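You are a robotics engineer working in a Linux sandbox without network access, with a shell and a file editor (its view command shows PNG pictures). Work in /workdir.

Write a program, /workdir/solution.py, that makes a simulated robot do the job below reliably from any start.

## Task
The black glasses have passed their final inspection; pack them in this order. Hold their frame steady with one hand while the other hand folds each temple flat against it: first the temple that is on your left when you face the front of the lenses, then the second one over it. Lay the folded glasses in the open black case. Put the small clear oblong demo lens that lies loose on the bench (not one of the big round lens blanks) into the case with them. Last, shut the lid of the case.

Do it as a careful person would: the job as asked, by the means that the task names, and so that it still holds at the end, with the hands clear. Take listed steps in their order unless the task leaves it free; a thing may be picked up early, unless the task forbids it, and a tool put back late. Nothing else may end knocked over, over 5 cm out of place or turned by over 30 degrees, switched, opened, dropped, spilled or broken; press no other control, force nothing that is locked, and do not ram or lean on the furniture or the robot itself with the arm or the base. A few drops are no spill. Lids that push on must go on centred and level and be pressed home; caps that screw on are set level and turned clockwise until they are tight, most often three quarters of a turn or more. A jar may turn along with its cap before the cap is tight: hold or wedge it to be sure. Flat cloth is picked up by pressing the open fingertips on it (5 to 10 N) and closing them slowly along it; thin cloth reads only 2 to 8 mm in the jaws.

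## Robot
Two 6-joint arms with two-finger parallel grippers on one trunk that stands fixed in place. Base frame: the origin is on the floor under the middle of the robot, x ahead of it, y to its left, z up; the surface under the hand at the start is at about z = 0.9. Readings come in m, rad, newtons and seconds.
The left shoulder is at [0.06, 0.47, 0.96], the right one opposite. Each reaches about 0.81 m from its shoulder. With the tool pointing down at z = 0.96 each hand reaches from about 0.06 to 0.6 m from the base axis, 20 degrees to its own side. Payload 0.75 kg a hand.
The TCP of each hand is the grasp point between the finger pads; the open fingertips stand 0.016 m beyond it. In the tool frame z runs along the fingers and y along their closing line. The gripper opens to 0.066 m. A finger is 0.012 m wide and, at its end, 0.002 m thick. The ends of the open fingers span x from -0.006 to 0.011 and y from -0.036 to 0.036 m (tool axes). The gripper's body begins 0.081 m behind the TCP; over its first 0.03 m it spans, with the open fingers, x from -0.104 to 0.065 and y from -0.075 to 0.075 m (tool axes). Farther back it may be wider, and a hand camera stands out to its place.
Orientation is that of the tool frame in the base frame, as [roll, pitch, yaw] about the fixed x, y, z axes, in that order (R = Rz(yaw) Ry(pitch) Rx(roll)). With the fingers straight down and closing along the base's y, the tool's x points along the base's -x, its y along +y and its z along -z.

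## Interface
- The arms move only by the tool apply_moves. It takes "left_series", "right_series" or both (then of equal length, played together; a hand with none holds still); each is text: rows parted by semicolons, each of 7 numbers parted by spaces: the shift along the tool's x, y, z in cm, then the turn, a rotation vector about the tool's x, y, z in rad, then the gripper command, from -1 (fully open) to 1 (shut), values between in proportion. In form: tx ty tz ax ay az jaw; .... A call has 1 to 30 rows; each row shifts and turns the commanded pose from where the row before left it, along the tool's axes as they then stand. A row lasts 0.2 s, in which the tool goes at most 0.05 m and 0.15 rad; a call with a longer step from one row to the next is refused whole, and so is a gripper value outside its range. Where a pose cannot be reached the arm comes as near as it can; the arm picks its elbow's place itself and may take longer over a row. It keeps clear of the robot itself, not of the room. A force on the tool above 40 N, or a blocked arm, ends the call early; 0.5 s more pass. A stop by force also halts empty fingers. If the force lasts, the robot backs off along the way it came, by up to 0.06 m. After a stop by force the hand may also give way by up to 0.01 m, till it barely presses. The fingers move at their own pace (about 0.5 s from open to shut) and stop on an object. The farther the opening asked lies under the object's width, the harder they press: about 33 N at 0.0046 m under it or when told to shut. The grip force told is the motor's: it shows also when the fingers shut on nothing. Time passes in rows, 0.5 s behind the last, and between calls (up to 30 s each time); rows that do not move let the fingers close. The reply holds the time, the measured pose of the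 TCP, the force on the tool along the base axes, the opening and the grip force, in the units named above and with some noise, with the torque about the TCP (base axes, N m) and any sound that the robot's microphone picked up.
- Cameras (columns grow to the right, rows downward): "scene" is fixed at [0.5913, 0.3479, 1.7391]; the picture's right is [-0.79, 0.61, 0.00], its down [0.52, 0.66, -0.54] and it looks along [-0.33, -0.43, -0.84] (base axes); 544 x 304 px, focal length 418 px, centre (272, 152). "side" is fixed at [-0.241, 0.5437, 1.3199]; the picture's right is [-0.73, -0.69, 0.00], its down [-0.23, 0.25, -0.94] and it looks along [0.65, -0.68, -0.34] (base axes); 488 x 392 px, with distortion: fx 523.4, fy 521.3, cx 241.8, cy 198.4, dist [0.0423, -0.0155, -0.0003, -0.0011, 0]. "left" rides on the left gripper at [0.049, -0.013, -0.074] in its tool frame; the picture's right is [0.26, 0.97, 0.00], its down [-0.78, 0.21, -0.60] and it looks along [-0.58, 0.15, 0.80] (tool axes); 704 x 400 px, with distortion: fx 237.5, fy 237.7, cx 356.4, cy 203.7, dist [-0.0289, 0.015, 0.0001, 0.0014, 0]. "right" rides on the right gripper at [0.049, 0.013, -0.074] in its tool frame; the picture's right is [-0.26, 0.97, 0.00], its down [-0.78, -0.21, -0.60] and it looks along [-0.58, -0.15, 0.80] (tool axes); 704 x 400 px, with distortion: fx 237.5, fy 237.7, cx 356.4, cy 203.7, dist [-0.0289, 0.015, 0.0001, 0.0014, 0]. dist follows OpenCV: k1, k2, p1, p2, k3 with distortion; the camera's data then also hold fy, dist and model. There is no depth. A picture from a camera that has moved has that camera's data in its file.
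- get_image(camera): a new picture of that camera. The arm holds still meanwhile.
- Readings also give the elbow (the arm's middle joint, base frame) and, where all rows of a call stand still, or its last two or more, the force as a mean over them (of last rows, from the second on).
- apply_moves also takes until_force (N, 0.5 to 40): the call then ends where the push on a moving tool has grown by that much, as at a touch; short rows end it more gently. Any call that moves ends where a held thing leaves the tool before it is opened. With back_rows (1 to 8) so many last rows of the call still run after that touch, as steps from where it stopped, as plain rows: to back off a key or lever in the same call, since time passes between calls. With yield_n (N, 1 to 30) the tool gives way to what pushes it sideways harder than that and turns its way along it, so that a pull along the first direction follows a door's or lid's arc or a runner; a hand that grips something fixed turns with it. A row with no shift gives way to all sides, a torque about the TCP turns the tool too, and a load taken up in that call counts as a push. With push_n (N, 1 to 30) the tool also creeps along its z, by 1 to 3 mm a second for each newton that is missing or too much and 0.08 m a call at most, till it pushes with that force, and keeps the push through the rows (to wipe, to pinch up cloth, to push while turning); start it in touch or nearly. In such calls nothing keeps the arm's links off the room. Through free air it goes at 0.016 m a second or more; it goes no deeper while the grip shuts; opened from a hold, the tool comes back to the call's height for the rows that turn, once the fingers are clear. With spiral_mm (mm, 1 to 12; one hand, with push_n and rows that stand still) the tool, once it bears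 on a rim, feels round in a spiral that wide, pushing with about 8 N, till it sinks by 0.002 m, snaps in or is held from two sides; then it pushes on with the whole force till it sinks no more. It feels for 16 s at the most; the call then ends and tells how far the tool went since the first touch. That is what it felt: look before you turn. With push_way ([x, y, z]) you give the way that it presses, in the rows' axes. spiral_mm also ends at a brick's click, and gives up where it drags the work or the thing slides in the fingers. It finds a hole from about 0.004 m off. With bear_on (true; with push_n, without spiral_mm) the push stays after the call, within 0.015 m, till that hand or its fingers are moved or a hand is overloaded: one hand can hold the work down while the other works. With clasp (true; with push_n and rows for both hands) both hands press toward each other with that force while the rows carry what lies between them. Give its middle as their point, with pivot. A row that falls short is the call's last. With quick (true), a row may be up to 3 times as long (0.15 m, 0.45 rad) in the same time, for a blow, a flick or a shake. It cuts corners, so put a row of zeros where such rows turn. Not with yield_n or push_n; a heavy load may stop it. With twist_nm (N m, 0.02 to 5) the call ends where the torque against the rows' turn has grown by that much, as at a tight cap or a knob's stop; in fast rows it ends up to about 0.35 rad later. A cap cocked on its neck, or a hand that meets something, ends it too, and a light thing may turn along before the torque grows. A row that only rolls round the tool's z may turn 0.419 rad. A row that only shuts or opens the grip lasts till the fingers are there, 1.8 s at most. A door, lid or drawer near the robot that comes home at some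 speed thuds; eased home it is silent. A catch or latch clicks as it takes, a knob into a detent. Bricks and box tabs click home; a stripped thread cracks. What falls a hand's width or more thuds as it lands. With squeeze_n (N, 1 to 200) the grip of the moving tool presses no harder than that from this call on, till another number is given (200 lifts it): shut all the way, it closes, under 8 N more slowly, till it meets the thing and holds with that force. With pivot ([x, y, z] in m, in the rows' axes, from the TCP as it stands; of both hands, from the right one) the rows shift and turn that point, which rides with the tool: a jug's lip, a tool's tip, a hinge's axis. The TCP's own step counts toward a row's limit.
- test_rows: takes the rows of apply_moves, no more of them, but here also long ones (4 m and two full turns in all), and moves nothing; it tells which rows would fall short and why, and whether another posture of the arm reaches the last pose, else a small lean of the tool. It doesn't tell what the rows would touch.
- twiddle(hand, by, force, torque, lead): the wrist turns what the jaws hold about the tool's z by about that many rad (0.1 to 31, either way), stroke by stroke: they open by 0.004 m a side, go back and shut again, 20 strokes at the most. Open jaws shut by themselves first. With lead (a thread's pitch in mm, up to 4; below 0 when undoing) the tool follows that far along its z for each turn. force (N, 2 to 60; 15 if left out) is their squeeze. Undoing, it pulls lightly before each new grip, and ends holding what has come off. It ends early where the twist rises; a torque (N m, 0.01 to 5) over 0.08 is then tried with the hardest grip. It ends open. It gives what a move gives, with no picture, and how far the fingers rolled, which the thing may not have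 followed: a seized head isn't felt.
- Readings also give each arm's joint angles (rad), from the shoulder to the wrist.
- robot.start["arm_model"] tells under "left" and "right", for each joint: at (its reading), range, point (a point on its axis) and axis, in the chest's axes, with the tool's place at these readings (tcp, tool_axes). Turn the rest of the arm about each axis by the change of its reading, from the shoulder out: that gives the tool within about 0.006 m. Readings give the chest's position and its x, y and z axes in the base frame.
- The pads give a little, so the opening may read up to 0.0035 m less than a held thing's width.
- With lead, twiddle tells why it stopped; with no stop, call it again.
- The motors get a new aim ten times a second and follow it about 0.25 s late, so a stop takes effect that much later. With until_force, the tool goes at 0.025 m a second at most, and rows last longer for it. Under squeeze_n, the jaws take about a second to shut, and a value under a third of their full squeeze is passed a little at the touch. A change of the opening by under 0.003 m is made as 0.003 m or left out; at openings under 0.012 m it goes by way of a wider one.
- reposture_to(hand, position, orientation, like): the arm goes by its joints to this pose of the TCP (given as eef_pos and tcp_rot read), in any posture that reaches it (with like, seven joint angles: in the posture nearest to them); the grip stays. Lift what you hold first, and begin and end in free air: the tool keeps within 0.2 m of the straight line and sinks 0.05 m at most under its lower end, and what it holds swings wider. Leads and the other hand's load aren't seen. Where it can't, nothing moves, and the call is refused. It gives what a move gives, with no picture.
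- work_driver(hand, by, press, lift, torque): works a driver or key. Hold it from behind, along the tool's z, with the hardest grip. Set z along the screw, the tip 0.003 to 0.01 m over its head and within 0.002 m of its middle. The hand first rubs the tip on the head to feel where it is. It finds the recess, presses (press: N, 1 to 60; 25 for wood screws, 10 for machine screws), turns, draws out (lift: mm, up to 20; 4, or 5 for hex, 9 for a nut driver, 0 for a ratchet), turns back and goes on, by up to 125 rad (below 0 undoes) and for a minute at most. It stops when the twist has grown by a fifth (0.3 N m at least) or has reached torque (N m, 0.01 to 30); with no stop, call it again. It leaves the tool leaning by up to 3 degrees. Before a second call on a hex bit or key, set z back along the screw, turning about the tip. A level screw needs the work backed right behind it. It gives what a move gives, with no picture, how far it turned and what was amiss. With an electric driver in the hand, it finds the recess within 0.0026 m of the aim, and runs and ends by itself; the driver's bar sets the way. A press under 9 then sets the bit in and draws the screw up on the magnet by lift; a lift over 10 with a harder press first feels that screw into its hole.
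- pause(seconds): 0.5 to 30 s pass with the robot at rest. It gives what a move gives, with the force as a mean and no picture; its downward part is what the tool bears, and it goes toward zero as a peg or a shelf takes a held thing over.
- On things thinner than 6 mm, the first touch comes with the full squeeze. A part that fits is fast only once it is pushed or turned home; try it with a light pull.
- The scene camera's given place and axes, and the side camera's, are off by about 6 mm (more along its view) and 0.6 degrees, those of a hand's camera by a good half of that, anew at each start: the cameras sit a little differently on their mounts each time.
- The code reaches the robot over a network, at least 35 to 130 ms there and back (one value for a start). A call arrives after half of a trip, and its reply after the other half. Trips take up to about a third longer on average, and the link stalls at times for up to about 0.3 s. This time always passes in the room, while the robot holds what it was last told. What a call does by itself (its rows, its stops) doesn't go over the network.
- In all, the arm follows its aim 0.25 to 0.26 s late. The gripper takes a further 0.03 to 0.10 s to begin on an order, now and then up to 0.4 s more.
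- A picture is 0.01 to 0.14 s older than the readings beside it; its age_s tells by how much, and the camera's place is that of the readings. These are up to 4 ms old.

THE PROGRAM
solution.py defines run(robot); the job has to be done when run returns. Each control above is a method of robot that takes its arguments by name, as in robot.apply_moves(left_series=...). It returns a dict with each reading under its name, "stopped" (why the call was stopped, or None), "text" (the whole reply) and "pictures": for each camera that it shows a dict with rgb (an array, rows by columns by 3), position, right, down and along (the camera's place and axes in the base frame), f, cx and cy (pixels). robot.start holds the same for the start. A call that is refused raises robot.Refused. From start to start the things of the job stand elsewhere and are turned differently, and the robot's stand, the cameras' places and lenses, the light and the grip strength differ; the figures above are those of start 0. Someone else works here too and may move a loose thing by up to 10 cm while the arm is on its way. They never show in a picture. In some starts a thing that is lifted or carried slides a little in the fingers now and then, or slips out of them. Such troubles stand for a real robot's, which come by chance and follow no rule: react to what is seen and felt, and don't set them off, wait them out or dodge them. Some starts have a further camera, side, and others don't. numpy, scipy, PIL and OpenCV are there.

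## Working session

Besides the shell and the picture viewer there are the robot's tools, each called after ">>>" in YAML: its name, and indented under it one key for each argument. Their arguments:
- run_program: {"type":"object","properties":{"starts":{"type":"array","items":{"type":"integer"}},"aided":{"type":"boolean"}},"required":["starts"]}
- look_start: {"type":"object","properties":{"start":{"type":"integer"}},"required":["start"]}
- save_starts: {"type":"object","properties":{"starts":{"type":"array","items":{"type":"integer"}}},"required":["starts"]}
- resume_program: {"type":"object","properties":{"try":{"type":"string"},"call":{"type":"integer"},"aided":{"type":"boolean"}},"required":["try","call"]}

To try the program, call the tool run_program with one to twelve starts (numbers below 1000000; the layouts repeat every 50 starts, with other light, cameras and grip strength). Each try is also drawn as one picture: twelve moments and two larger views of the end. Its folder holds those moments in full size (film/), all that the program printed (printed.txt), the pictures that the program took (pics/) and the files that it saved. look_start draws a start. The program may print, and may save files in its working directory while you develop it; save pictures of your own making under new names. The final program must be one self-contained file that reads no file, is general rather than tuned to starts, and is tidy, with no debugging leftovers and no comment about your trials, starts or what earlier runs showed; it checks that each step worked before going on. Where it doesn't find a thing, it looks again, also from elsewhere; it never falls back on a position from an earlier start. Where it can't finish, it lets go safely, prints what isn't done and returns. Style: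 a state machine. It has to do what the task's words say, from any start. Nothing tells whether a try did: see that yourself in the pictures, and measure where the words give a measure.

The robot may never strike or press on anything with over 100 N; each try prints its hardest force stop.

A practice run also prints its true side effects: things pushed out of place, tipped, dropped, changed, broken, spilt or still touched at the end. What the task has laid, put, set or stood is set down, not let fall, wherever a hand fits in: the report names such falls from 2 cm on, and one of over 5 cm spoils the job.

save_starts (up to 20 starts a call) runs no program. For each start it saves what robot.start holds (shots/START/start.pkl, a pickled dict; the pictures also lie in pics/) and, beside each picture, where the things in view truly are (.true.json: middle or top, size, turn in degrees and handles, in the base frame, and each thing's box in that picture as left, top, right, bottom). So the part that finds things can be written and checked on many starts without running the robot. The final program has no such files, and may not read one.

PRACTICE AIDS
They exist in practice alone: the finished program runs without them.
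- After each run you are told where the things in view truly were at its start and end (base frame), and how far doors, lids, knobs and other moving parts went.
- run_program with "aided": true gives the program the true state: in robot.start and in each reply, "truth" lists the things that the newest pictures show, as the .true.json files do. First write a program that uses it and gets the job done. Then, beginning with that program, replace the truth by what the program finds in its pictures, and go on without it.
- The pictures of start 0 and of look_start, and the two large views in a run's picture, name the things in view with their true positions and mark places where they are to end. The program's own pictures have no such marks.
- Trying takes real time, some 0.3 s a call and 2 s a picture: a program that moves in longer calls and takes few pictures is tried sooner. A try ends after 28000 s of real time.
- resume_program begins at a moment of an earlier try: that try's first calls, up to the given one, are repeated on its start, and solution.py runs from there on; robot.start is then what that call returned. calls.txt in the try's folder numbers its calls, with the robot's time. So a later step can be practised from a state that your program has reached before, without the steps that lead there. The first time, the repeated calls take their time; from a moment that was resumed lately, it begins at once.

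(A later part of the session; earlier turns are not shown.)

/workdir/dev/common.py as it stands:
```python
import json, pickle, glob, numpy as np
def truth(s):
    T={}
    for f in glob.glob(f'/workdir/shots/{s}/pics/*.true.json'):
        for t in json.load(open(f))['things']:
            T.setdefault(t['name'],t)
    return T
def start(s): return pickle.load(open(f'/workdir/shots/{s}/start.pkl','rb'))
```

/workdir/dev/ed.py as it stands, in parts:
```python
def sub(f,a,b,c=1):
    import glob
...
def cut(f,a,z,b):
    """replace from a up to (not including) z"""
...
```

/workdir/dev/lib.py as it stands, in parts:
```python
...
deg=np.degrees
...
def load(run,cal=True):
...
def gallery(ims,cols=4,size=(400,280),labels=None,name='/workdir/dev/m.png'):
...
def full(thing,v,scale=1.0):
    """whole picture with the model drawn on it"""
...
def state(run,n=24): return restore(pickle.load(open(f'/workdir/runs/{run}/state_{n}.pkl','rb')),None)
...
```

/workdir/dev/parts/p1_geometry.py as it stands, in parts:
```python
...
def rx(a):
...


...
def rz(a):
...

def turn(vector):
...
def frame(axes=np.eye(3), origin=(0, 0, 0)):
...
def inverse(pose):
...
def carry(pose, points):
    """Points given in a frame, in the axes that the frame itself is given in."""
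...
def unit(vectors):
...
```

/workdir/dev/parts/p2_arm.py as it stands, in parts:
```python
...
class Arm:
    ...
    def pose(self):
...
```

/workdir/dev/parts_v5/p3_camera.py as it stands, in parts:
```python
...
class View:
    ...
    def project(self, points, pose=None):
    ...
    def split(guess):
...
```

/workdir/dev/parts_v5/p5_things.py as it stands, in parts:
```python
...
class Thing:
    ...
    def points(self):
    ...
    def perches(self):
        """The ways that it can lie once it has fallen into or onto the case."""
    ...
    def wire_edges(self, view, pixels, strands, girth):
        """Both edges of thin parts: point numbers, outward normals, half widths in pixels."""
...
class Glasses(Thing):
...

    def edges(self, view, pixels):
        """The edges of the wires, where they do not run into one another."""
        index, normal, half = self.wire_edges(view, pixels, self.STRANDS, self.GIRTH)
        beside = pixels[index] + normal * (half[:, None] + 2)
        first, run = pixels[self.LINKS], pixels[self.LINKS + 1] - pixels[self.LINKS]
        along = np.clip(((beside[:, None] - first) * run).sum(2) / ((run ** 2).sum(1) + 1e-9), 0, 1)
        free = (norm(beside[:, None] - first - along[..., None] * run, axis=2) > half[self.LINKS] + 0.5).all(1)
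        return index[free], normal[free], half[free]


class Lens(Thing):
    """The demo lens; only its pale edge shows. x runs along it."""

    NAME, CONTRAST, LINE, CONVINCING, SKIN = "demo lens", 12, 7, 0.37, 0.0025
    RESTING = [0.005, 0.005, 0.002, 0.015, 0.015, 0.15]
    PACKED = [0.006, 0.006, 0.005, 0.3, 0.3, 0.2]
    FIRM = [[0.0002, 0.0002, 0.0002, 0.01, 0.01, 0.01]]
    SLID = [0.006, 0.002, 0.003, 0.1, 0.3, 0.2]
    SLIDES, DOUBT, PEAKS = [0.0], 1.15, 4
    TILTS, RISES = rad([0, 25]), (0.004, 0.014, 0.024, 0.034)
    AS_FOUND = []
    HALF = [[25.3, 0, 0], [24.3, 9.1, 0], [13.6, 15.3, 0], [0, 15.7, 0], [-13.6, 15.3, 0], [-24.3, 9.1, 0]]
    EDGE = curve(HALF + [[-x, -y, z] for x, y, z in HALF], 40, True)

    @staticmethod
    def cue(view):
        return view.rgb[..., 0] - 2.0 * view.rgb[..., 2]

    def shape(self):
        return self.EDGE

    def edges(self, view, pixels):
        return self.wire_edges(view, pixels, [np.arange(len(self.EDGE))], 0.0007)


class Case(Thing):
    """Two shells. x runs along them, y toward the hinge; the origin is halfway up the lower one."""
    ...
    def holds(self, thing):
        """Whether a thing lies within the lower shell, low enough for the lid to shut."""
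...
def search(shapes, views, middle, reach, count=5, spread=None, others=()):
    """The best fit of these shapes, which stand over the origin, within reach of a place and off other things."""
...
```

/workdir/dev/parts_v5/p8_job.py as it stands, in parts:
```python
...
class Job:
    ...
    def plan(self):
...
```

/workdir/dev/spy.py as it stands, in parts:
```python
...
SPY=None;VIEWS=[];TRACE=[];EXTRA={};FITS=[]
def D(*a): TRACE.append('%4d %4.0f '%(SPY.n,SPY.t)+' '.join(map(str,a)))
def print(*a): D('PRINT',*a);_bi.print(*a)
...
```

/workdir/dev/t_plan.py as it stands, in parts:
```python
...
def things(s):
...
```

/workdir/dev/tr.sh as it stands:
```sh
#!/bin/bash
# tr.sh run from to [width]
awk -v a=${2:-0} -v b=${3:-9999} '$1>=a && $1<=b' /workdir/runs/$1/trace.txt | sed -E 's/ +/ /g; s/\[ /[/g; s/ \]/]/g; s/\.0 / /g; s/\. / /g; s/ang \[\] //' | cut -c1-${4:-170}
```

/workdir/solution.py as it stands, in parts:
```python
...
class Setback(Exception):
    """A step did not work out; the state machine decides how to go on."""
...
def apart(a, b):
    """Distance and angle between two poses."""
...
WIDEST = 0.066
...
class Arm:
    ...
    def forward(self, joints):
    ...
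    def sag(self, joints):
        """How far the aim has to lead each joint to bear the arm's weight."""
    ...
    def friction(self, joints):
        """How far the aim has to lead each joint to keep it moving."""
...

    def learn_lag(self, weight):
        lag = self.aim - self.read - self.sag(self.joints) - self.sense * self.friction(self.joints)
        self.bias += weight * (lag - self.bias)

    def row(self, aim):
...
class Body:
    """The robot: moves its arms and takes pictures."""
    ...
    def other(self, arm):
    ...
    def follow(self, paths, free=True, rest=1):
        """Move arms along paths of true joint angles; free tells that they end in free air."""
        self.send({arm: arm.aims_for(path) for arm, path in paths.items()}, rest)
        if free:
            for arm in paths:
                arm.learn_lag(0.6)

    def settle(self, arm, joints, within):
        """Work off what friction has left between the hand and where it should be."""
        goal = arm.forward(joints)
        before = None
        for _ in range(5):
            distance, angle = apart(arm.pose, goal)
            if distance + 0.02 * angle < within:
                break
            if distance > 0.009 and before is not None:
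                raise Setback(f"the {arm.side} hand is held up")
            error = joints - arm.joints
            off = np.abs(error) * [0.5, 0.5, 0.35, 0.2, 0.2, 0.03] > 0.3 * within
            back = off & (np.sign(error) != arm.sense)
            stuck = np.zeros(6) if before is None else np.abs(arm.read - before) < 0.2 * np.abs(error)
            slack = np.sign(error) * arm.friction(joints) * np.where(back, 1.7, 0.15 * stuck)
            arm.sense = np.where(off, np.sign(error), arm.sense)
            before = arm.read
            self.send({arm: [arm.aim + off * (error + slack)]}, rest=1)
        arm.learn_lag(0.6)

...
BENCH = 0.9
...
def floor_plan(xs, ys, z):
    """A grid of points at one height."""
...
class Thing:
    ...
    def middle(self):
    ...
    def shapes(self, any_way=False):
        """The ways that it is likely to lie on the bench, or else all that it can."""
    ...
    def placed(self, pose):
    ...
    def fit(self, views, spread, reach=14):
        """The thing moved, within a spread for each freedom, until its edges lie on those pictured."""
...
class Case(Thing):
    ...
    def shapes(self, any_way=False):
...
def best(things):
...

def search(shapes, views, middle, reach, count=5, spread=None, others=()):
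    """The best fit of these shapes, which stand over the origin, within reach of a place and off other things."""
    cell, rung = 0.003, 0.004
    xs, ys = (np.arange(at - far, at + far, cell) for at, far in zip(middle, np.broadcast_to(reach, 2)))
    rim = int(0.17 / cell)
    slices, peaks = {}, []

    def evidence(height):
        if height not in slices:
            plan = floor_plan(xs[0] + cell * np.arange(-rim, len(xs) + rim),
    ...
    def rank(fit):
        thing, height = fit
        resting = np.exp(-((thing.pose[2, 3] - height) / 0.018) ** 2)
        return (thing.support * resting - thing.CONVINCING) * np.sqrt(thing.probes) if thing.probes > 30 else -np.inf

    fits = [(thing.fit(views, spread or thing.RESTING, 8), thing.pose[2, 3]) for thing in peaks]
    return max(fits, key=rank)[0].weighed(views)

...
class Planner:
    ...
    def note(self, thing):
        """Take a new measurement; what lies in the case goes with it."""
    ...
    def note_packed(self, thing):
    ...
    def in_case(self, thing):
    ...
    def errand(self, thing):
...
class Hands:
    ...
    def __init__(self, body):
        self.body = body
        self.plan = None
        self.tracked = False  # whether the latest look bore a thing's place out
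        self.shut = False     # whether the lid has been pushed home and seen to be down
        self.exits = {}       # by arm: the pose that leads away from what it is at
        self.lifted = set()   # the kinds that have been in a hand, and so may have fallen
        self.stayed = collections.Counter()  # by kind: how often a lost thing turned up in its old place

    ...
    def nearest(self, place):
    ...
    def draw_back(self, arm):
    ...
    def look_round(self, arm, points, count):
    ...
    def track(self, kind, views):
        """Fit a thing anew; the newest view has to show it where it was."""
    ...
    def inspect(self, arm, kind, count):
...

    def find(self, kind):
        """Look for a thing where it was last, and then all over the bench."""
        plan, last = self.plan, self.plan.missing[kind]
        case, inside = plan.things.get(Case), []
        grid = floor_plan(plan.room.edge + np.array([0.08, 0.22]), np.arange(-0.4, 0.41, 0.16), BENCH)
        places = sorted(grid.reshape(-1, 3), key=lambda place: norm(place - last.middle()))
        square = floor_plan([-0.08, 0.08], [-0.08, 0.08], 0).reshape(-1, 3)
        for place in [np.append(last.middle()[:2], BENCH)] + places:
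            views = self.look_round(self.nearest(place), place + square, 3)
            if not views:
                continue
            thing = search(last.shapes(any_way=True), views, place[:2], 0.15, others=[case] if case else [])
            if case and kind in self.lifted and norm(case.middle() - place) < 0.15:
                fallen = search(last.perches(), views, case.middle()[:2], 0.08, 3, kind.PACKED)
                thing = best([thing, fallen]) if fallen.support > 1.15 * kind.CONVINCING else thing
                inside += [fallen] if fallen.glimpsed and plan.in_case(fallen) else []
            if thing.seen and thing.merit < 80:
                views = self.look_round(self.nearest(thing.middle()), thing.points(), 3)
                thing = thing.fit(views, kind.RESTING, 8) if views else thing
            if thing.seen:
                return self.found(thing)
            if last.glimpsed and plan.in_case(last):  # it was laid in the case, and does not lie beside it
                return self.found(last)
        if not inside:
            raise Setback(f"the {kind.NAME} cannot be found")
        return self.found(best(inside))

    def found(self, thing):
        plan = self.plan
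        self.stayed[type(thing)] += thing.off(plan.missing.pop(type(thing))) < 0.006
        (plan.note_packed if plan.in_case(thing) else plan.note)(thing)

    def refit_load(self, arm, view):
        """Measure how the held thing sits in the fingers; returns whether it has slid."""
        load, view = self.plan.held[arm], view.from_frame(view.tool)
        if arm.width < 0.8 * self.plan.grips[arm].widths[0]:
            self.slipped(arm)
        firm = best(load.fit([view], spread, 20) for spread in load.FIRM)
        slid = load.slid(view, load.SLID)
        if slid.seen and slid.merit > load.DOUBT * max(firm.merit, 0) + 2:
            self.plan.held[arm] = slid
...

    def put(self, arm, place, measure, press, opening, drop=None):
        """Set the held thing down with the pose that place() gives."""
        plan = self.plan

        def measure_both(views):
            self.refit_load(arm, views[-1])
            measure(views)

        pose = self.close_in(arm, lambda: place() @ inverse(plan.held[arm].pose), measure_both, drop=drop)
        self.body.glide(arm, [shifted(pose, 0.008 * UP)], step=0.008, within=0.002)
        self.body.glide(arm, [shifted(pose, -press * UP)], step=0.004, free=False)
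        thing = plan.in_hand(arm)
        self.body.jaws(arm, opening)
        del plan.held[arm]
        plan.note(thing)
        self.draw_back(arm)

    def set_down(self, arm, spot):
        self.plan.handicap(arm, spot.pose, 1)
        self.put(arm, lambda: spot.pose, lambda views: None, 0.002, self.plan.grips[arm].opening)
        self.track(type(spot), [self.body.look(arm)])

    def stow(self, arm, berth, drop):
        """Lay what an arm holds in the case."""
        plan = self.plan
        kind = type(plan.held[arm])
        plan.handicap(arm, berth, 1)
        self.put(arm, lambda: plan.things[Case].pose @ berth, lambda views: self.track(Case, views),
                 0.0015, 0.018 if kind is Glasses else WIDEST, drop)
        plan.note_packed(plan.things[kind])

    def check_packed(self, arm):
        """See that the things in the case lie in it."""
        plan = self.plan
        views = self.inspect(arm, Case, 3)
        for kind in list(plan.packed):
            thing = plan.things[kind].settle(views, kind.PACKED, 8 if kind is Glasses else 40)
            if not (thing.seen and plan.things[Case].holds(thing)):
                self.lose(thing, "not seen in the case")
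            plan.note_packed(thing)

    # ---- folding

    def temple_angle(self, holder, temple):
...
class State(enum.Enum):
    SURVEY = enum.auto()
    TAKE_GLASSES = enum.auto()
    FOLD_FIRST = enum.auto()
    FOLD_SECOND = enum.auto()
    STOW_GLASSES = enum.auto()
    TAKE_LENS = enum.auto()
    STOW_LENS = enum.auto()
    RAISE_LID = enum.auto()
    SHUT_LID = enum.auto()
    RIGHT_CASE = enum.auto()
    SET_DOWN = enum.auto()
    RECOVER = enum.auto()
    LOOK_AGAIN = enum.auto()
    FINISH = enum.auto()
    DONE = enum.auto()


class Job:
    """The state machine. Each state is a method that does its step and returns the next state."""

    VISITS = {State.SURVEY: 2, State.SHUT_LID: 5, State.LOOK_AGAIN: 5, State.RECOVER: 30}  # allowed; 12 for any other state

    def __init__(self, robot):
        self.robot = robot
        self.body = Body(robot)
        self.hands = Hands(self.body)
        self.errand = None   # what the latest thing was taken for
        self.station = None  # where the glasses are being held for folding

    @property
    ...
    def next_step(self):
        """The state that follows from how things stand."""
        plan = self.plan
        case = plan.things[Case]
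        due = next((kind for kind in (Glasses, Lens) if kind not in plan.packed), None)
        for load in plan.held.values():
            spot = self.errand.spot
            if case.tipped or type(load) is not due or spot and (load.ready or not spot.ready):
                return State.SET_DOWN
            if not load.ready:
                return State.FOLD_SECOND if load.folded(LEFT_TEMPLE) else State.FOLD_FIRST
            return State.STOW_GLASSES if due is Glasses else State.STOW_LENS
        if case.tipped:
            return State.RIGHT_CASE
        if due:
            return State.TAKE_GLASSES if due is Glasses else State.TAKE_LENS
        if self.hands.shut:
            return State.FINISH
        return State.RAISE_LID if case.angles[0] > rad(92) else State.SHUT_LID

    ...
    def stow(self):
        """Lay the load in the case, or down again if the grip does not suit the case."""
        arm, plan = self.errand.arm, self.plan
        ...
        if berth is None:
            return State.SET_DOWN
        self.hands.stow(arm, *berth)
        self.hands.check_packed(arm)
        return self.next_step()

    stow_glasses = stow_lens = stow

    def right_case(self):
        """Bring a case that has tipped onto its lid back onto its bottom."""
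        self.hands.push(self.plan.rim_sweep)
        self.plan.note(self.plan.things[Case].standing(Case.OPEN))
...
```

```bash
cd /workdir/dev; cat > t_aim.py <<'E'
from lib import *
run,side,a,z=sys.argv[1],sys.argv[2],int(sys.argv[3]),int(sys.argv[4])
L=pickle.load(open(f'/workdir/runs/{run}/log.pkl','rb'))
S=L['start'];P=frame(Rotation.from_euler('xyz',S[side+'_tcp_rot']).as_matrix(),S[side+'_eef_pos'])
for n,name,k,r,T in L['log']:
    if side+'_series' in k:
        for row in k[side+'_series'].split(';'):
            v=np.array(row.split(),float);P=P@frame(turn(v[3:6]),v[:3]/100)
        if a<=n<=z: print(n,'cmd',(P[:3,3]*1e3).round(),'cmd-read',((P[:3,3]-r[side+'_eef_pos'])*1e3).round(),'F',r[side+'_force'],'w',r[side+'_gripper_width'],r['stopped'],[l for l in r['text'].split('\n') if ':' not in l[:28]])
E
python3 t_aim.py 035_start111 left 98 124
```

```text
98 cmd [ 546.  310. 1025.] cmd-read [ 0. -2. -3.] F [-0.2, 1.3, 3.7] w 0.0046 None ["left joints allow a turn about the tool's z of: [3.142, -2.793]"]
100 cmd [546. 310. 977.] cmd-read [ 0. -1. -4.] F [5.2, -0.9, 6.6] w 0.0046 None ["left joints allow a turn about the tool's z of: [3.142, -2.793]"]
102 cmd [547. 309. 945.] cmd-read [-1. -0. -9.] F [5.9, -2.1, 11.9] w 0.0046 None ["left joints allow a turn about the tool's z of: [3.142, -2.793]"]
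103 cmd [547. 310. 939.] cmd-read [ -2.   0. -13.] F [9.2, -1.6, 17.9] w 0.0049 None ["left joints allow a turn about the tool's z of: [3.142, -2.793]"]
104 cmd [546. 314. 934.] cmd-read [ -3.   2. -17.] F [-3.9, 1.8, 16.7] w 0.0049 None ["left joints allow a turn about the tool's z of: [3.142, -2.793]"]
105 cmd [546. 313. 935.] cmd-read [ -2.   2. -17.] F [-15.3, 5.1, 9.4] w 0.0049 None ["left joints allow a turn about the tool's z of: [3.142, -2.793]"]
106 cmd [546. 311. 931.] cmd-read [ -3.   0. -21.] F [-8.2, 4.2, 14.8] w 0.0049 None ["left joints allow a turn about the tool's z of: [3.142, -2.793]"]
107 cmd [542. 310. 924.] cmd-read [ -7.  -2. -28.] F [17.5, -3.3, 29.4] w 0.0049 None ["left joints allow a turn about the tool's z of: [3.142, -2.793]"]
108 cmd [542. 309. 919.] cmd-read [ -7.  -2. -32.] F [6.1, 0.2, 29.6] w 0.0049 None ["left joints allow a turn about the tool's z of: [3.142, -2.793]"]
109 cmd [542. 309. 919.] cmd-read [ -7.  -2. -33.] F [3.6, -2.2, 2.1] w 0.0178 None ["left hand out of reach, approached as far as the arm can: row 1 (row 1: the arm can't take that pose from this posture; short by 0.0 m and 0.07 rad)", "left joints allow a turn about the tool's z of: [3.142, -2.793]"]
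110 cmd [546. 310. 965.] cmd-read [ 4. -2. 20.] F [-0.9, 0.1, -9.1] w 0.0178 None ["left joints allow a turn about the tool's z of: [3.142, -2.793]"]
111 cmd [ 482.  362. 1132.] cmd-read [ 9. -0. 15.] F [14.9, -5.2, 5.8] w 0.0661 None ["left joints allow a turn about the tool's z of: [2.443, -3.491]"]
113 cmd [ 418.  359. 1098.] cmd-read [10. -3. 15.] F [10.4, -4.9, 6.3] w 0.0661 None ["left joints allow a turn about the tool's z of: [2.793, -3.142]"]
115 cmd [ 451.  282. 1095.] cmd-read [14. -5.  7.] F [-10.7, 10.6, -8.2] w 0.0661 None ["left joints allow a turn about the tool's z of: [2.967, -2.967]"]
117 cmd [ 254.  352. 1114.] cmd-read [ 9. -2. 22.] F [8.4, -6.6, 5.9] w 0.0661 None ["left joints allow a turn about the tool's z of: [3.491, -2.443]"]
```

```bash
cd /workdir/dev; ./tr.sh 035_start102 100 400 200 | grep -v "LOOK_AGAIN\|RECOVER" | tail -32; ls ../runs/035_start102 | head -30; ls ../runs/035_start102/film
```

```text
 102 202 load Lens [4 -0.5 14.3] rot [-179.1 0.1 -179.9] sup 0.88/58 w 0.0311 err [4 1 -2.] tilt 0/1
 102 202 SET_DOWN cpu 37 | sses [445 137 921] y-132 t0 l 89 r 85.2 lens [345 -168 940] y146 t0 case [453 135 915] y48 t0 b 138.0
 104 205 load Lens [4 -0.5 14.3] rot [-179.1 0.1 -179.9] sup 0.84/58 w 0.0311 err [3 1 -1.] tilt 5/4
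 106 206 load Lens [4 -0.5 14.3] rot [-179.1 0.1 -179.9] sup 0.85/58 w 0.0311 err [2 1 -1.] tilt 1/0
 111 212 track Lens [338.6 -0.9 901.1] rot [-0.3 -0.3 140.3] sup 0.84/80 newest 0.84/80
 111 212 TAKE_LENS cpu 37 | sses [445 137 921] y-132 t0 l 89 r 85.2 lens [336 -2 902] y140 t0 case [453 135 915] y48 t0 b 138.0
 111 212 errand left lean 20 
 114 223 track Lens [340.2 -2.8 901.2] rot [-0.3 -0.3 139.9] sup 0.84/80 newest 0.84/80
 117 226 track Lens [340.3 -3 900.7] rot [-0 -0.1 140.1] sup 0.86/160 newest 0.84/80
 129 245 grasp left 0.0506
 131 246 load Lens [11 -0 13.5] rot [160 0 -90.] sup 0.18/72 w 0.0506 err [5 -1 -2.] tilt 0/1
 131 246 STOW_LENS cpu 38 | sses [445 137 921] y-132 t0 l 89 r 85.2 lens [347 7 937] y140 t0 case [453 135 915] y48 t0 b 138.0
 133 251 heard: thud
 134 252 INJECT at [440 212 1101.] sses [445 137 921] y-132 t0 l 89 r 85.2 lens [447 167 919] y-139 t76 case [453 135 915] y48 t0 b 138.0
 134 252 PRINT STOW_LENS: injected drop
 135 252 lose Lens [441.9 219.5 1085.3] rot [-7.8 -0.4 -179.9] sup 0.00/0 slipped out of the fingers
 141 260 found Lens [401.8 203.8 947.1] rot [39.6 -6.4 55.6] sup 0.70/218
 141 260 TAKE_LENS cpu 40 | sses [445 137 921] y-132 t0 l 89 r 85.2 lens [447 167 919] y-139 t76 case [453 135 915] y48 t0 b 138.0
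 141 260 PRINT TAKE_LENS: there is no clear way to take the demo lens
 153 276 TAKE_LENS cpu 41 | sses [445 137 921] y-132 t0 l 89 r 85.2 lens [447 167 919] y-139 t76 case [453 135 915] y48 t0 b 138.0
 153 276 PRINT TAKE_LENS: there is no clear way to take the demo lens
 165 290 TAKE_LENS cpu 41 | sses [445 137 921] y-132 t0 l 89 r 85.2 lens [447 167 919] y-139 t76 case [453 135 915] y48 t0 b 138.0
 165 290 PRINT TAKE_LENS: there is no clear way to take the demo lens
 177 303 TAKE_LENS cpu 42 | sses [445 137 921] y-132 t0 l 89 r 85.2 lens [447 167 919] y-139 t76 case [453 135 915] y48 t0 b 138.0
 177 303 PRINT TAKE_LENS: there is no clear way to take the demo lens
 189 316 TAKE_LENS cpu 43 | sses [445 137 921] y-132 t0 l 89 r 85.2 lens [447 167 919] y-139 t76 case [453 135 915] y48 t0 b 138.0
 189 316 PRINT TAKE_LENS: there is no clear way to take the demo lens
 201 329 TAKE_LENS cpu 44 | sses [445 137 921] y-132 t0 l 89 r 85.2 lens [447 167 919] y-139 t76 case [453 135 915] y48 t0 b 138.0
 201 329 PRINT TAKE_LENS: there is no clear way to take the demo lens
 201 329 FINISH cpu 45 | sses [445 137 921] y-132 t0 l 89 r 85.2 lens [447 167 919] y-139 t76 case [453 135 915] y48 t0 b 138.0
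 202 332 PRINT Not done: packing the demo lens, shutting the lid.
 202 332 END real 388 s, cpu 45 s | sses [445 137 921] y-132 t0 l 89 r 85.2 lens [447 167 919] y-139 t76 case [453 135 915] y48 t0 b 138.0
calls.txt
film
film.png
log.pkl
pics
printed.txt
solution.py
state_0.pkl
state_102.pkl
state_111.pkl
state_131.pkl
state_134.pkl
state_135.pkl
state_141.pkl
state_153.pkl
state_165.pkl
state_177.pkl
state_189.pkl
state_201.pkl
state_24.pkl
state_35.pkl
state_47.pkl
state_62.pkl
state_84.pkl
trace.txt
00_0s.png
01_16s.png
02_58s.png
03_78s.png
04_100s.png
05_120s.png
06_139s.png
07_169s.png
08_206s.png
09_242s.png
10_286s.png
11_332s.png
```

```bash
cd /workdir/dev; cat lib.py
```

```text
import glob,pickle,os,sys
_src=''.join(open(f).read() for f in sorted(glob.glob('/workdir/dev/parts/p*.py')))
exec(compile(_src,'parts','exec'),globals())
from common import truth,start
from sheet import sheet
np.set_printoptions(precision=4,suppress=True,linewidth=200)
deg=np.degrees
def objT(t): return frame(rz(rad(t['yaw'])),t['centre'])
class Fake:
    def __init__(s,st): s.start=st
def load(run,cal=True):
    L=pickle.load(open(f'/workdir/runs/{run}/log.pkl','rb'));b=Body(Fake(L['start']));V=[]
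    F={h:iter([f for f in sorted(glob.glob(f'/workdir/runs/{run}/pics/*_{h}.png'),key=lambda f:int(os.path.basename(f).split('_')[0])) if '/000_' not in f]) for h in('left','right')}
    for v in L['views']:
        a=b.left if v['side']=='left' else b.right;o=b.other(a)
        a.read,a.width,o.read,o.width=v['read'],v['width'],v['oread'],v['owidth']
        im=cv2.imread(next(F[v['side']]))[...,::-1]
        w=View(dict(v['pic'],rgb=im),a,o);w.n=v['n'];w.truth=v['truth'];V.append(w)
    if cal:
        f=glob.glob(f'/workdir/runs/{run}/state_24.pkl')
        if f and cal!='new':
            for a,x in zip(b.arms,pickle.load(open(f[0],'rb'))['arms']): a.zero,a.mount=x['zero'],x['mount']
        else: calibrate(b.arms,V[:16])
        for v in V:v.place()
    return L,b,V
def old_views(s):
    V,x=pickle.load(open(f'/workdir/dev/V{s}.pkl','rb'));st=start(s);out=[]
    for v in V:
        h=v['h'] if isinstance(v['h'],str) else ('left','right')[v['h']]
        p=st['pictures'][h];w=View.__new__(View);w.rgb=np.ascontiguousarray(v['rgb']);w.focal=np.array([p['f'],p['fy']]);w.centre=np.array([p['cx'],p['cy']]);w.bend=np.array(p['dist'],float)
        w.pose=v['M'];w.hidden=v['mask']>0;w.layers={};w.arm=h;out.append(w)
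    return out
def overlay(thing,v,scale=2,pad=25,color=True):
    P=thing.points();px=v.project(P);idx,n,half=thing.edges(v,px);ok=v.sees(P[idx]);im=cv2.resize(v.rgb,None,fx=scale,fy=scale,interpolation=cv2.INTER_CUBIC)
    if ok.sum()<3: return None
    hit=thing.feel(v,np.arange(-4,4.1,.5))[2][:,5:-5].max(1);q=(px[idx]+n*half[:,None])[ok]
    for p,h in zip(q,hit): cv2.circle(im,fixed((p+.5)*scale-.5).tolist(),10,(0,255,0) if h>.5 else (0,120,255),-1,shift=3)
    lo=np.maximum(q.min(0)-pad,0)*scale;hi=(q.max(0)+pad)*scale
    return im[int(lo[1]):int(hi[1]),int(lo[0]):int(hi[0])]
def gallery(ims,cols=4,size=(400,280),labels=None,name='/workdir/dev/m.png'):
    out=[]
    for i in ims:
        if i is None or i.size==0: i=np.zeros((10,10,3),np.uint8)
        f=min(size[0]/i.shape[1],size[1]/i.shape[0]);i=cv2.resize(i,None,fx=f,fy=f,interpolation=cv2.INTER_AREA if f<1 else cv2.INTER_LINEAR)[:size[1],:size[0]]
        out.append(np.pad(i,((0,size[1]-i.shape[0]),(0,size[0]-i.shape[1]),(0,0))))
    sheet(out,cols,name=name,labels=labels)
def show(t,T=None):
    T=np.eye(4) if T is None else T
    return '%s rot %s ang %s sup %.2f n %d'%(((t.pose[:3,3]-T[:3,3])*1e3).round(1),deg(turn_of(t.pose[:3,:3]@T[:3,:3].T)).round(1),deg(t.angles).round(1),t.support,t.probes)
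def runviews(run,cal):
    """views of a resumed run, calibrated by another run"""
    _,b,_=load(cal);Lg=pickle.load(open(f'/workdir/runs/{run}/log.pkl','rb'));V=[]
    F={h:iter([f for f in sorted(glob.glob(f'/workdir/runs/{run}/pics/*_{h}.png'),key=lambda f:int(os.path.basename(f).split('_')[0])) if '/000_' not in f][-sum(v['side']==h for v in Lg['views']):]) for h in('left','right')}
    for v in Lg['views']:
        a=b.left if v['side']=='left' else b.right;o=b.other(a)
        a.read,a.width,o.read,o.width=v['read'],v['width'],v['oread'],v['owidth']
        w=View(dict(v['pic'],rgb=cv2.imread(next(F[v['side']]))[...,::-1]),a,o);w.n=v['n'];w.truth=v['truth'];V.append(w)
    return Lg,b,V
def full(thing,v,scale=1.0):
    """whole picture with the model drawn on it"""
    im=cv2.resize(v.rgb,None,fx=scale,fy=scale,interpolation=cv2.INTER_CUBIC).copy();P=thing.points();px=v.project(P);idx,n,half=thing.edges(v,px);ok=v.sees(P[idx])
    for p in px[v.depth(P)>.02]: cv2.circle(im,fixed((p+.5)*scale-.5).tolist(),6,(255,0,255),-1,shift=3)
    if ok.sum():
        hit=thing.feel(v,np.arange(-4,4.1,.5))[2][:,5:-5].max(1)
        for p,h in zip((px[idx]+n*half[:,None])[ok],hit): cv2.circle(im,fixed((p+.5)*scale-.5).tolist(),12,(0,255,0) if h>.5 else (0,120,255),-1,shift=3)
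    return im
def fits(L,V,n,tag=None):
    f=[f for f in L['fits'] if f[0]==n and tag in(None,f[1])][-1];t=globals()[f[2]](f[3],f[4]);W=[v for v in V if v.n in f[5]]
    return t,[v.from_frame(v.tool) for v in W] if f[1]=='load' else W
_spy=open('/workdir/dev/spy.py').read();exec(_spy[_spy.index('def _G('):_spy.index('for _s in State:')],globals())
def state(run,n=24): return restore(pickle.load(open(f'/workdir/runs/{run}/state_{n}.pkl','rb')),None)
def roommap(P,scale=5):
    h=P.room.height;im=cv2.applyColorMap((np.clip(h/.32,0,1)*255).astype(np.uint8),cv2.COLORMAP_JET)[...,::-1].copy();im[h==0]=230
    im=cv2.resize(im,None,fx=scale,fy=scale,interpolation=cv2.INTER_NEAREST)
    for t in P.things.values():
        for p in t.points(): cv2.circle(im,(int(((p[1]-Room.YS[0])/.01+.5)*scale),int(((p[0]-Room.XS[0])/.01+.5)*scale)),1,(0,0,0),-1)
    return im[::-1,::-1][10*scale:65*scale,15*scale:125*scale]
```

```bash
cd /workdir/dev; cat > t_z.py <<'E'
from lib import *
L,b,V=load('035_start102')
W=[v for v in V if 135<v.n<=141]
job=state('035_start102',141);t=job.plan.things[Lens]
print([v.n for v in W])
tr=Lens(frame(rz(rad(-139))@rx(rad(76)),[.447,.167,.919]))
ims=[]
for v in W:
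    im=full(t,v,1.0);px=v.project(job.plan.things[Case].points());lo=np.maximum(px.min(0)-10,0).astype(int);hi=(px.max(0)+10).astype(int)
    ims+= [v.rgb[lo[1]:hi[1],lo[0]:hi[0]],im[lo[1]:hi[1],lo[0]:hi[0]]]
gallery(ims,2,(600,400))
E
python3 t_z.py
```

```text
[137, 139, 141]
```

View /workdir/dev/m.png

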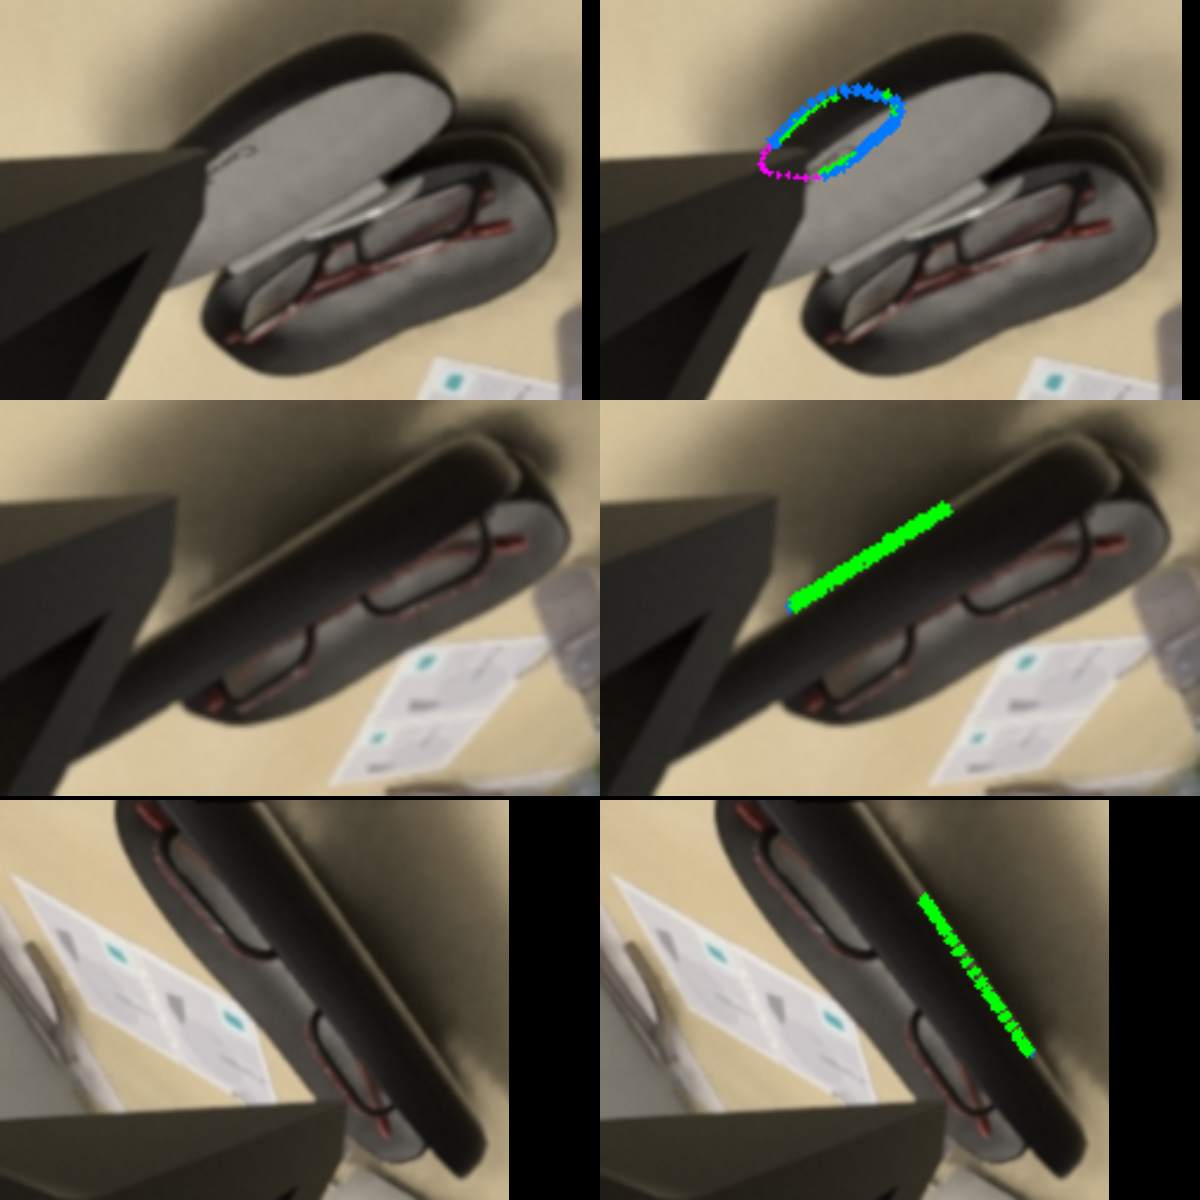

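```bash
cd /workdir/dev; cp -r parts parts_v6; cat t_fall.py; cat ed.py; ls ../runs | sed 's/_start.*//' | uniq -c | tail -12; df -h /workdir | tail -1
```

```text
from lib import *
import time
L,b,V=load('022_start5');j=state('022_start5',351);c=j.plan.things[Case];l=Lens(np.eye(4))
W=[v for v in V if v.n>351]
print([v.n for v in W][:12])
for k in range(0,12,3):
    w=W[k:k+3];t=time.time();a=search(l.shapes(),w,c.middle()[:2],.15);f=search(l.perches(),w,c.middle()[:2],.08,3,l.PACKED);print(show(a),'|',show(f),c.holds(f),w[0].truth['demo lens']['centre'],'%.1f'%(time.time()-t))
# false alarms: the case holds the glasses only
W=[v for v in V if 95<v.n<=103][-3:];f=search(l.perches(),W,c.middle()[:2],.08,3,l.PACKED);print('none',show(f))
for r in('022_start12','022_start9','022_start8','022_start7','022_start6','021_start4','021_start2'):
    L,b,V=load(r);F=[f for f in L['fits'] if f[2]=='Case' and len(f[5])==3]
    for f in F:
        w=[v for v in V if v.n in f[5]];c=Case(f[3],f[4]);x=search(l.perches(),w,c.middle()[:2],.08,3,l.PACKED);print(r,f[0],show(x),'true',w[0].truth['demo lens']['centre'],w[0].truth['demo lens']['tilt'])
def sub(f,a,b,c=1):
    import glob
    if not f.endswith('.py'): f=glob.glob('/workdir/dev/parts/%s*'%f)[0]
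    s=open(f).read();assert s.count(a)>=1,(f,a);open(f,'w').write(s.replace(a,b,c))
def cut(f,a,z,b):
    """replace from a up to (not including) z"""
    import glob
    f=glob.glob('/workdir/dev/parts/%s*'%f)[0];s=open(f).read();i=s.index(a);j=s.index(z,i+1) if z else len(s);open(f,'w').write(s[:i]+b+s[j:])
     10 024
      9 025
      8 026
      8 027
     10 028
     10 029
      1 030
     10 031
     10 032
      1 033
      1 034
     10 035
/dev/vda        252G  6.2G   75G   8% /
```

```bash
cd /workdir/dev; cat > e1.py <<'E'
from ed import *
sub('p5','''    def edges(self, view, pixels):
        return self.wire_edges(view, pixels, [np.arange(len(self.EDGE))], 0.0007)
''','''    def edges(self, view, pixels):
        """None where it is seen edge-on, for then any straight line would pass for it."""
        facing = abs(self.pose[:3, 2] @ unit(view.pose[:3, 3] - self.pose[:3, 3])) > 0.2
        return [column[:None if facing else 0]
                for column in self.wire_edges(view, pixels, [np.arange(len(self.EDGE))], 0.0007)]
''')
sub('p5','TILTS, RISES = rad([0, 25]), (0.004, 0.014, 0.024, 0.034)','TILTS, RISES = rad([0, 25, 65]), (0.004, 0.014, 0.024)')
E
python3 e1.py; cat > t_fall.py <<'E'
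from lib import *
import time,sys
l=Lens(np.eye(4))
for r in sorted(glob.glob('/workdir/runs/'+sys.argv[1]+'*')):
    r=os.path.basename(r);L,b,V=load(r);F=[f for f in L['fits'] if f[2]=='Case' and len(f[5])==3 and f[4][0]>2]
    for f in F:
        w=[v for v in V if v.n in f[5]];c=Case(f[3],f[4]);T=w[0].truth['demo lens'];d=norm(np.array(T['centre'][:2])-c.pose[:2,3])
        if w[0].truth['right temple']['now']<50: continue
        t=time.time();x=search(l.perches(),w,c.pose[:2,3],.07,3,l.PACKED)
        print(r,f[0],'present' if d<.08 else 'absent ','sup %.2f n %d'%(x.support,x.probes),'holds',c.holds(x),'tilt %.0f/%d'%(deg(np.arccos(abs(x.pose[2,2]))),T['tilt']),'off',((x.pose[:3,3]-T['centre'])*1e3).round() if d<.08 else (carry(inverse(c.pose),x.pose[:3,3])*1e3).round(),'%.1fs'%(time.time()-t),flush=True)
E
(python3 t_fall.py 031 > o1.txt &  python3 t_fall.py 035 > o2.txt; wait); cat o1.txt o2.txt | sort -k3,3
```

```text
031_start68 82 absent  sup 0.38 n 80 holds False tilt 64/0 off [-9. 43. 30.] 1.5s
031_start69 81 absent  sup 0.34 n 80 holds False tilt 59/0 off [32. -1. 25.] 1.4s
031_start70 108 absent  sup 0.37 n 80 holds False tilt 65/0 off [-12. -12.  25.] 1.2s
031_start71 86 absent  sup 0.38 n 240 holds True tilt 41/0 off [14.  8.  3.] 1.7s
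031_start72 89 absent  sup 0.30 n 222 holds True tilt 19/0 off [-41. -20.  20.] 1.9s
031_start73 106 absent  sup 0.35 n 160 holds True tilt 72/0 off [-14.  32.   7.] 1.5s
031_start75 87 absent  sup 0.34 n 58 holds False tilt 71/0 off [-41. -23.  17.] 1.4s
031_start76 106 absent  sup 0.30 n 160 holds False tilt 60/0 off [-10.  29.  27.] 1.2s
031_start77 109 absent  sup 0.36 n 240 holds True tilt 81/0 off [-41.   6.   6.] 1.3s
031_start79 102 absent  sup 0.37 n 240 holds True tilt 11/0 off [44. -9. 13.] 1.2s
035_start100 88 absent  sup 0.35 n 80 holds False tilt 65/0 off [-7. 41. 24.] 1.2s
035_start102 84 absent  sup 0.44 n 240 holds True tilt 88/0 off [-40.   8.   4.] 1.3s
035_start106 87 absent  sup 0.35 n 240 holds True tilt 25/0 off [ 2. -6. -1.] 1.4s
035_start109 84 absent  sup 0.34 n 160 holds True tilt 76/0 off [-34. -10.   7.] 1.8s
035_start113 91 absent  sup 0.34 n 160 holds False tilt 60/0 off [-12.  42.   7.] 1.2s
035_start115 83 absent  sup 0.36 n 240 holds True tilt 70/0 off [-39.  12.  10.] 1.3s
035_start117 129 absent  sup 0.33 n 80 holds False tilt 74/0 off [58. -6. 14.] 2.4s
035_start120 136 absent  sup 0.22 n 80 holds True tilt 77/0 off [31. 17.  1.] 2.1s
031_start68 165 present sup 0.45 n 80 holds False tilt 59/20 off [-4.  4. 29.] 1.2s
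031_start69 138 present sup 0.51 n 240 holds True tilt 14/21 off [ 1. -5.  5.] 1.2s
031_start70 163 present sup 0.71 n 240 holds True tilt 20/20 off [-4.  2.  0.] 1.2s
031_start72 148 present sup 0.68 n 240 holds True tilt 24/21 off [-3. -2. -0.] 2.2s
031_start73 170 present sup 0.79 n 240 holds True tilt 23/22 off [-2.  1.  0.] 1.1s
031_start75 145 present sup 0.77 n 240 holds True tilt 22/22 off [ 2.  4. -3.] 2.8s
031_start76 166 present sup 0.71 n 240 holds True tilt 21/19 off [ 4. -2.  1.] 1.2s
031_start77 171 present sup 0.54 n 240 holds True tilt 25/25 off [-6. -4. -2.] 1.3s
031_start79 168 present sup 0.54 n 240 holds True tilt 14/19 off [ 5.  2. -5.] 1.1s
035_start100 189 present sup 0.55 n 240 holds True tilt 29/160 off [-2.  4.  1.] 1.2s
035_start104 168 present sup 0.62 n 240 holds True tilt 21/21 off [ 1. -2.  0.] 1.6s
035_start113 206 present sup 0.70 n 240 holds True tilt 24/158 off [-0. -3.  3.] 1.1s
035_start120 234 present sup 0.64 n 240 holds True tilt 24/155 off [-5.  4.  5.] 1.4s
```

```bash
cd /workdir/dev; cat > e1.py <<'E'
from ed import *
sub('p5','TILTS, RISES = rad([0, 25, 65]), (0.004, 0.014, 0.024)','TILTS, RISES = rad([0, 25]), (0.004, 0.014, 0.024, 0.034)')
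sub('p5','''def search(shapes, views, middle, reach, count=5, spread=None, others=()):
    """The best fit of these shapes, which stand over the origin, within reach of a place and off other things."""''',
'''def search(shapes, views, middle, reach, count=5, spread=None, others=(), inside=None):
    """The best fit of these shapes, which stand over the origin, within reach of a place.

    It lies off the other things, and inside a case if one is given.
    """''')
sub('p5','''        thing, height = fit
        resting = np.exp(-((thing.pose[2, 3] - height) / 0.018) ** 2)
        return (thing.support * resting - thing.CONVINCING) * np.sqrt(thing.probes) if thing.probes > 30 else -np.inf
''','''        thing, height = fit
        if thing.probes <= 30 or inside and not inside.holds(thing):
            return -np.inf
        resting = np.exp(-((thing.pose[2, 3] - height) / 0.018) ** 2)
        return (thing.support * resting - thing.CONVINCING) * np.sqrt(thing.probes)
''')
sub('p2','''    def learn_lag(self, weight):
        lag = self.aim - self.read - self.sag(self.joints) - self.sense * self.friction(self.joints)
        self.bias += weight * (lag - self.bias)
''','''    def excess_lag(self):
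        """How much farther the joints lag behind their aim than they do in free air."""
        return self.aim - self.read - self.bias - self.sag(self.joints) - self.sense * self.friction(self.joints)

    @property
    def strain(self):
        """How far the hand would move on if nothing held it back."""
        return apart(self.forward(self.joints + self.excess_lag()), self.pose)[0]

    def learn_lag(self):
        self.bias += 0.6 * self.excess_lag()
''')
sub('p2','arm.learn_lag(0.6)','arm.learn_lag()',5)
sub('p2','''        """Work off what friction has left between the hand and where it should be."""''','''        """Work off what friction has left between the hand and where it should be, unless it touches first."""''')
sub('p2','''                raise Setback(f"the {arm.side} hand is held up")
''','''                raise Setback(f"the {arm.side} hand is held up")
            if arm.strain > 0.009:
                return
''')
cut('p7','    def find(self, kind):','    def found(self','''    def find(self, kind):
        """Look for a thing where it was last, and then all over the bench and in the case."""
        plan, last = self.plan, self.plan.missing[kind]
        case, fallen = plan.things.get(Case), None
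        grid = floor_plan(plan.room.edge + np.array([0.08, 0.22]), np.arange(-0.4, 0.41, 0.16), BENCH)
        places = sorted(grid.reshape(-1, 3), key=lambda place: norm(place - last.middle()))
        for place in [np.append(last.middle()[:2], BENCH)] + places:
            thing = self.find_on_bench(last, place)
            if not fallen and case and kind in self.lifted and norm(case.middle() - place) < 0.15:
                if not (thing.seen and thing.merit > 80):
                    fallen = self.find_at_case(last)
                    thing = best([thing, fallen]) if fallen.support > 1.2 * kind.CONVINCING else thing
            if thing.seen:
                return self.found(thing)
            if last.glimpsed and plan.in_case(last):  # it was laid in the case, and does not lie beside it
                return self.found(last)
        if not (fallen and fallen.glimpsed and plan.in_case(fallen)):
            raise Setback(f"the {kind.NAME} cannot be found")
        return self.found(fallen)

    def find_on_bench(self, last, place):
        """The best fit of a lost thing near a place; a doubtful one is looked at again."""
        square = floor_plan([-0.08, 0.08], [-0.08, 0.08], 0).reshape(-1, 3)
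        views = self.look_round(self.nearest(place), place + square, 3)
        if not views:
            return last.placed(last.pose)
        case = self.plan.things.get(Case)
        thing = search(last.shapes(any_way=True), views, place[:2], 0.15, others=[case] if case else [])
        if thing.seen and thing.merit < 80:
            views = self.look_round(self.nearest(thing.middle()), thing.points(), 3)
            thing = thing.fit(views, thing.RESTING, 8) if views else thing
        return thing

    def find_at_case(self, last):
        """The best fit of a thing that may have fallen into the case; the glasses may also lie across it."""
        views, case = self.inspect(self.body.left, Case, 3), self.plan.things[Case]
        return search(last.perches(), views, case.pose[:2, 3], 0.075, 4, last.PACKED,
                      inside=case if type(last) is Lens else None)

''')
sub('p7','''    def put(self, arm, place, measure, press, opening, drop=None):
        """Set the held thing down with the pose that place() gives."""''','''    def put(self, arm, place, measure, press, opening, drop=None):
        """Set the held thing down with the pose that place() gives, and return it as it then lies."""''')
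sub('p7','''        del plan.held[arm]
        plan.note(thing)
        self.draw_back(arm)

''','''        del plan.held[arm]
        return thing

''')
sub('p7','''        self.put(arm, lambda: spot.pose, lambda views: None, 0.002, self.plan.grips[arm].opening)
''','''        self.plan.note(self.put(arm, lambda: spot.pose, lambda views: None, 0.002, self.plan.grips[arm].opening))
        self.draw_back(arm)
''')
sub('p7','''        self.put(arm, lambda: plan.things[Case].pose @ berth, lambda views: self.track(Case, views),
                 0.0015, 0.018 if kind is Glasses else WIDEST, drop)
        plan.note_packed(plan.things[kind])
''','''        plan.note_packed(self.put(arm, lambda: plan.things[Case].pose @ berth, lambda views: self.track(Case, views),
                                  0.0015, 0.018 if kind is Glasses else WIDEST, drop))
        self.checked = False
        self.draw_back(arm)
''')
sub('p7','''            plan.note_packed(thing)

    # ---- folding''','''            plan.note_packed(thing)
        self.checked = True

    # ---- folding''')
sub('p7','''        self.shut = False     # whether''','''        self.checked = True   # whether what was laid in the case has been seen there
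        self.shut = False     # whether''')
sub('p8','''        self.hands.stow(arm, *berth)
        self.hands.check_packed(arm)
        return self.next_step()

    stow_glasses = stow_lens = stow
''','''        self.hands.stow(arm, *berth)
        return self.next_step()

    stow_glasses = stow_lens = stow

    def check_case(self):
        self.hands.check_packed(self.errand.arm)
        return self.next_step()
''')
sub('p8','''    RAISE_LID = enum.auto()
''','''    CHECK_CASE = enum.auto()
    RAISE_LID = enum.auto()
''')
sub('p8','''            return State.RIGHT_CASE
        if due:''','''            return State.RIGHT_CASE
        if not self.hands.checked:
            return State.CHECK_CASE
        if due:''')
sub('p8','''    VISITS = {State.SURVEY: 2, State.SHUT_LID: 5, State.LOOK_AGAIN: 5, State.RECOVER: 30}  # allowed; 12 for any other state
''','''    # How often a state may be entered before the job is given up; 12 for any other.
    VISITS = {State.SURVEY: 2, State.SHUT_LID: 5, State.LOOK_AGAIN: 5, State.RECOVER: 30}
''')
E
python3 e1.py; cat >> spy.py <<'E'
_settle=Body.settle;_send=Body.send;STR=[]
def _s2(s,aims,rest=0,**o):
    _send(s,aims,rest,**o)
    if STR: STR.append(STR[0].strain)
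def _s1(s,arm,joints,within):
    STR[:]=[arm,arm.strain]
    try: _settle(s,arm,joints,within)
    finally:
        EXTRA.setdefault('strain',[]).append((SPY.n,STR[1:],apart(arm.pose,arm.forward(joints))[0]))
        if max(STR[1:])>.007: D('  strain',(np.array(STR[1:])*1e3).round(),'off %.1f'%(1e3*apart(arm.pose,arm.forward(joints))[0]))
        STR[:]=[]
Body.send=_s2;Body.settle=_s1
E
sed -n '/def check_packed/,/self.checked = True/p' parts/p7*; cat parts/p* spy.py x_drop.py > ../solution.py; python3 -m py_compile ../solution.py
```

```text
    def check_packed(self, arm):
        """See that the things in the case lie in it."""
        plan = self.plan
        views = self.inspect(arm, Case, 3)
        for kind in list(plan.packed):
            thing = plan.things[kind].settle(views, kind.PACKED, 8 if kind is Glasses else 40)
            if not (thing.seen and plan.things[Case].holds(thing)):
                self.lose(thing, "not seen in the case")
            plan.note_packed(thing)
        self.checked = True
```

```bash
cd /workdir/dev; cat > e1.py <<'E'
from ed import *
sub('p7','''            plan.note_packed(thing)
        self.checked = True
''','''            plan.note_packed(thing)
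''')
sub('p7','''        views = self.inspect(arm, Case, 3)
        for kind in list(plan.packed):''','''        views = self.inspect(arm, Case, 3)
        self.checked = True
        for kind in list(plan.packed):''')
sub('p7','# whether what was laid in the case has been seen there','# whether the case has been looked into since a thing was laid in it')
E
python3 e1.py; cat parts/p* spy.py x_drop.py > ../solution.py; python3 -m py_compile ../solution.py
```

```text
(no output)
```

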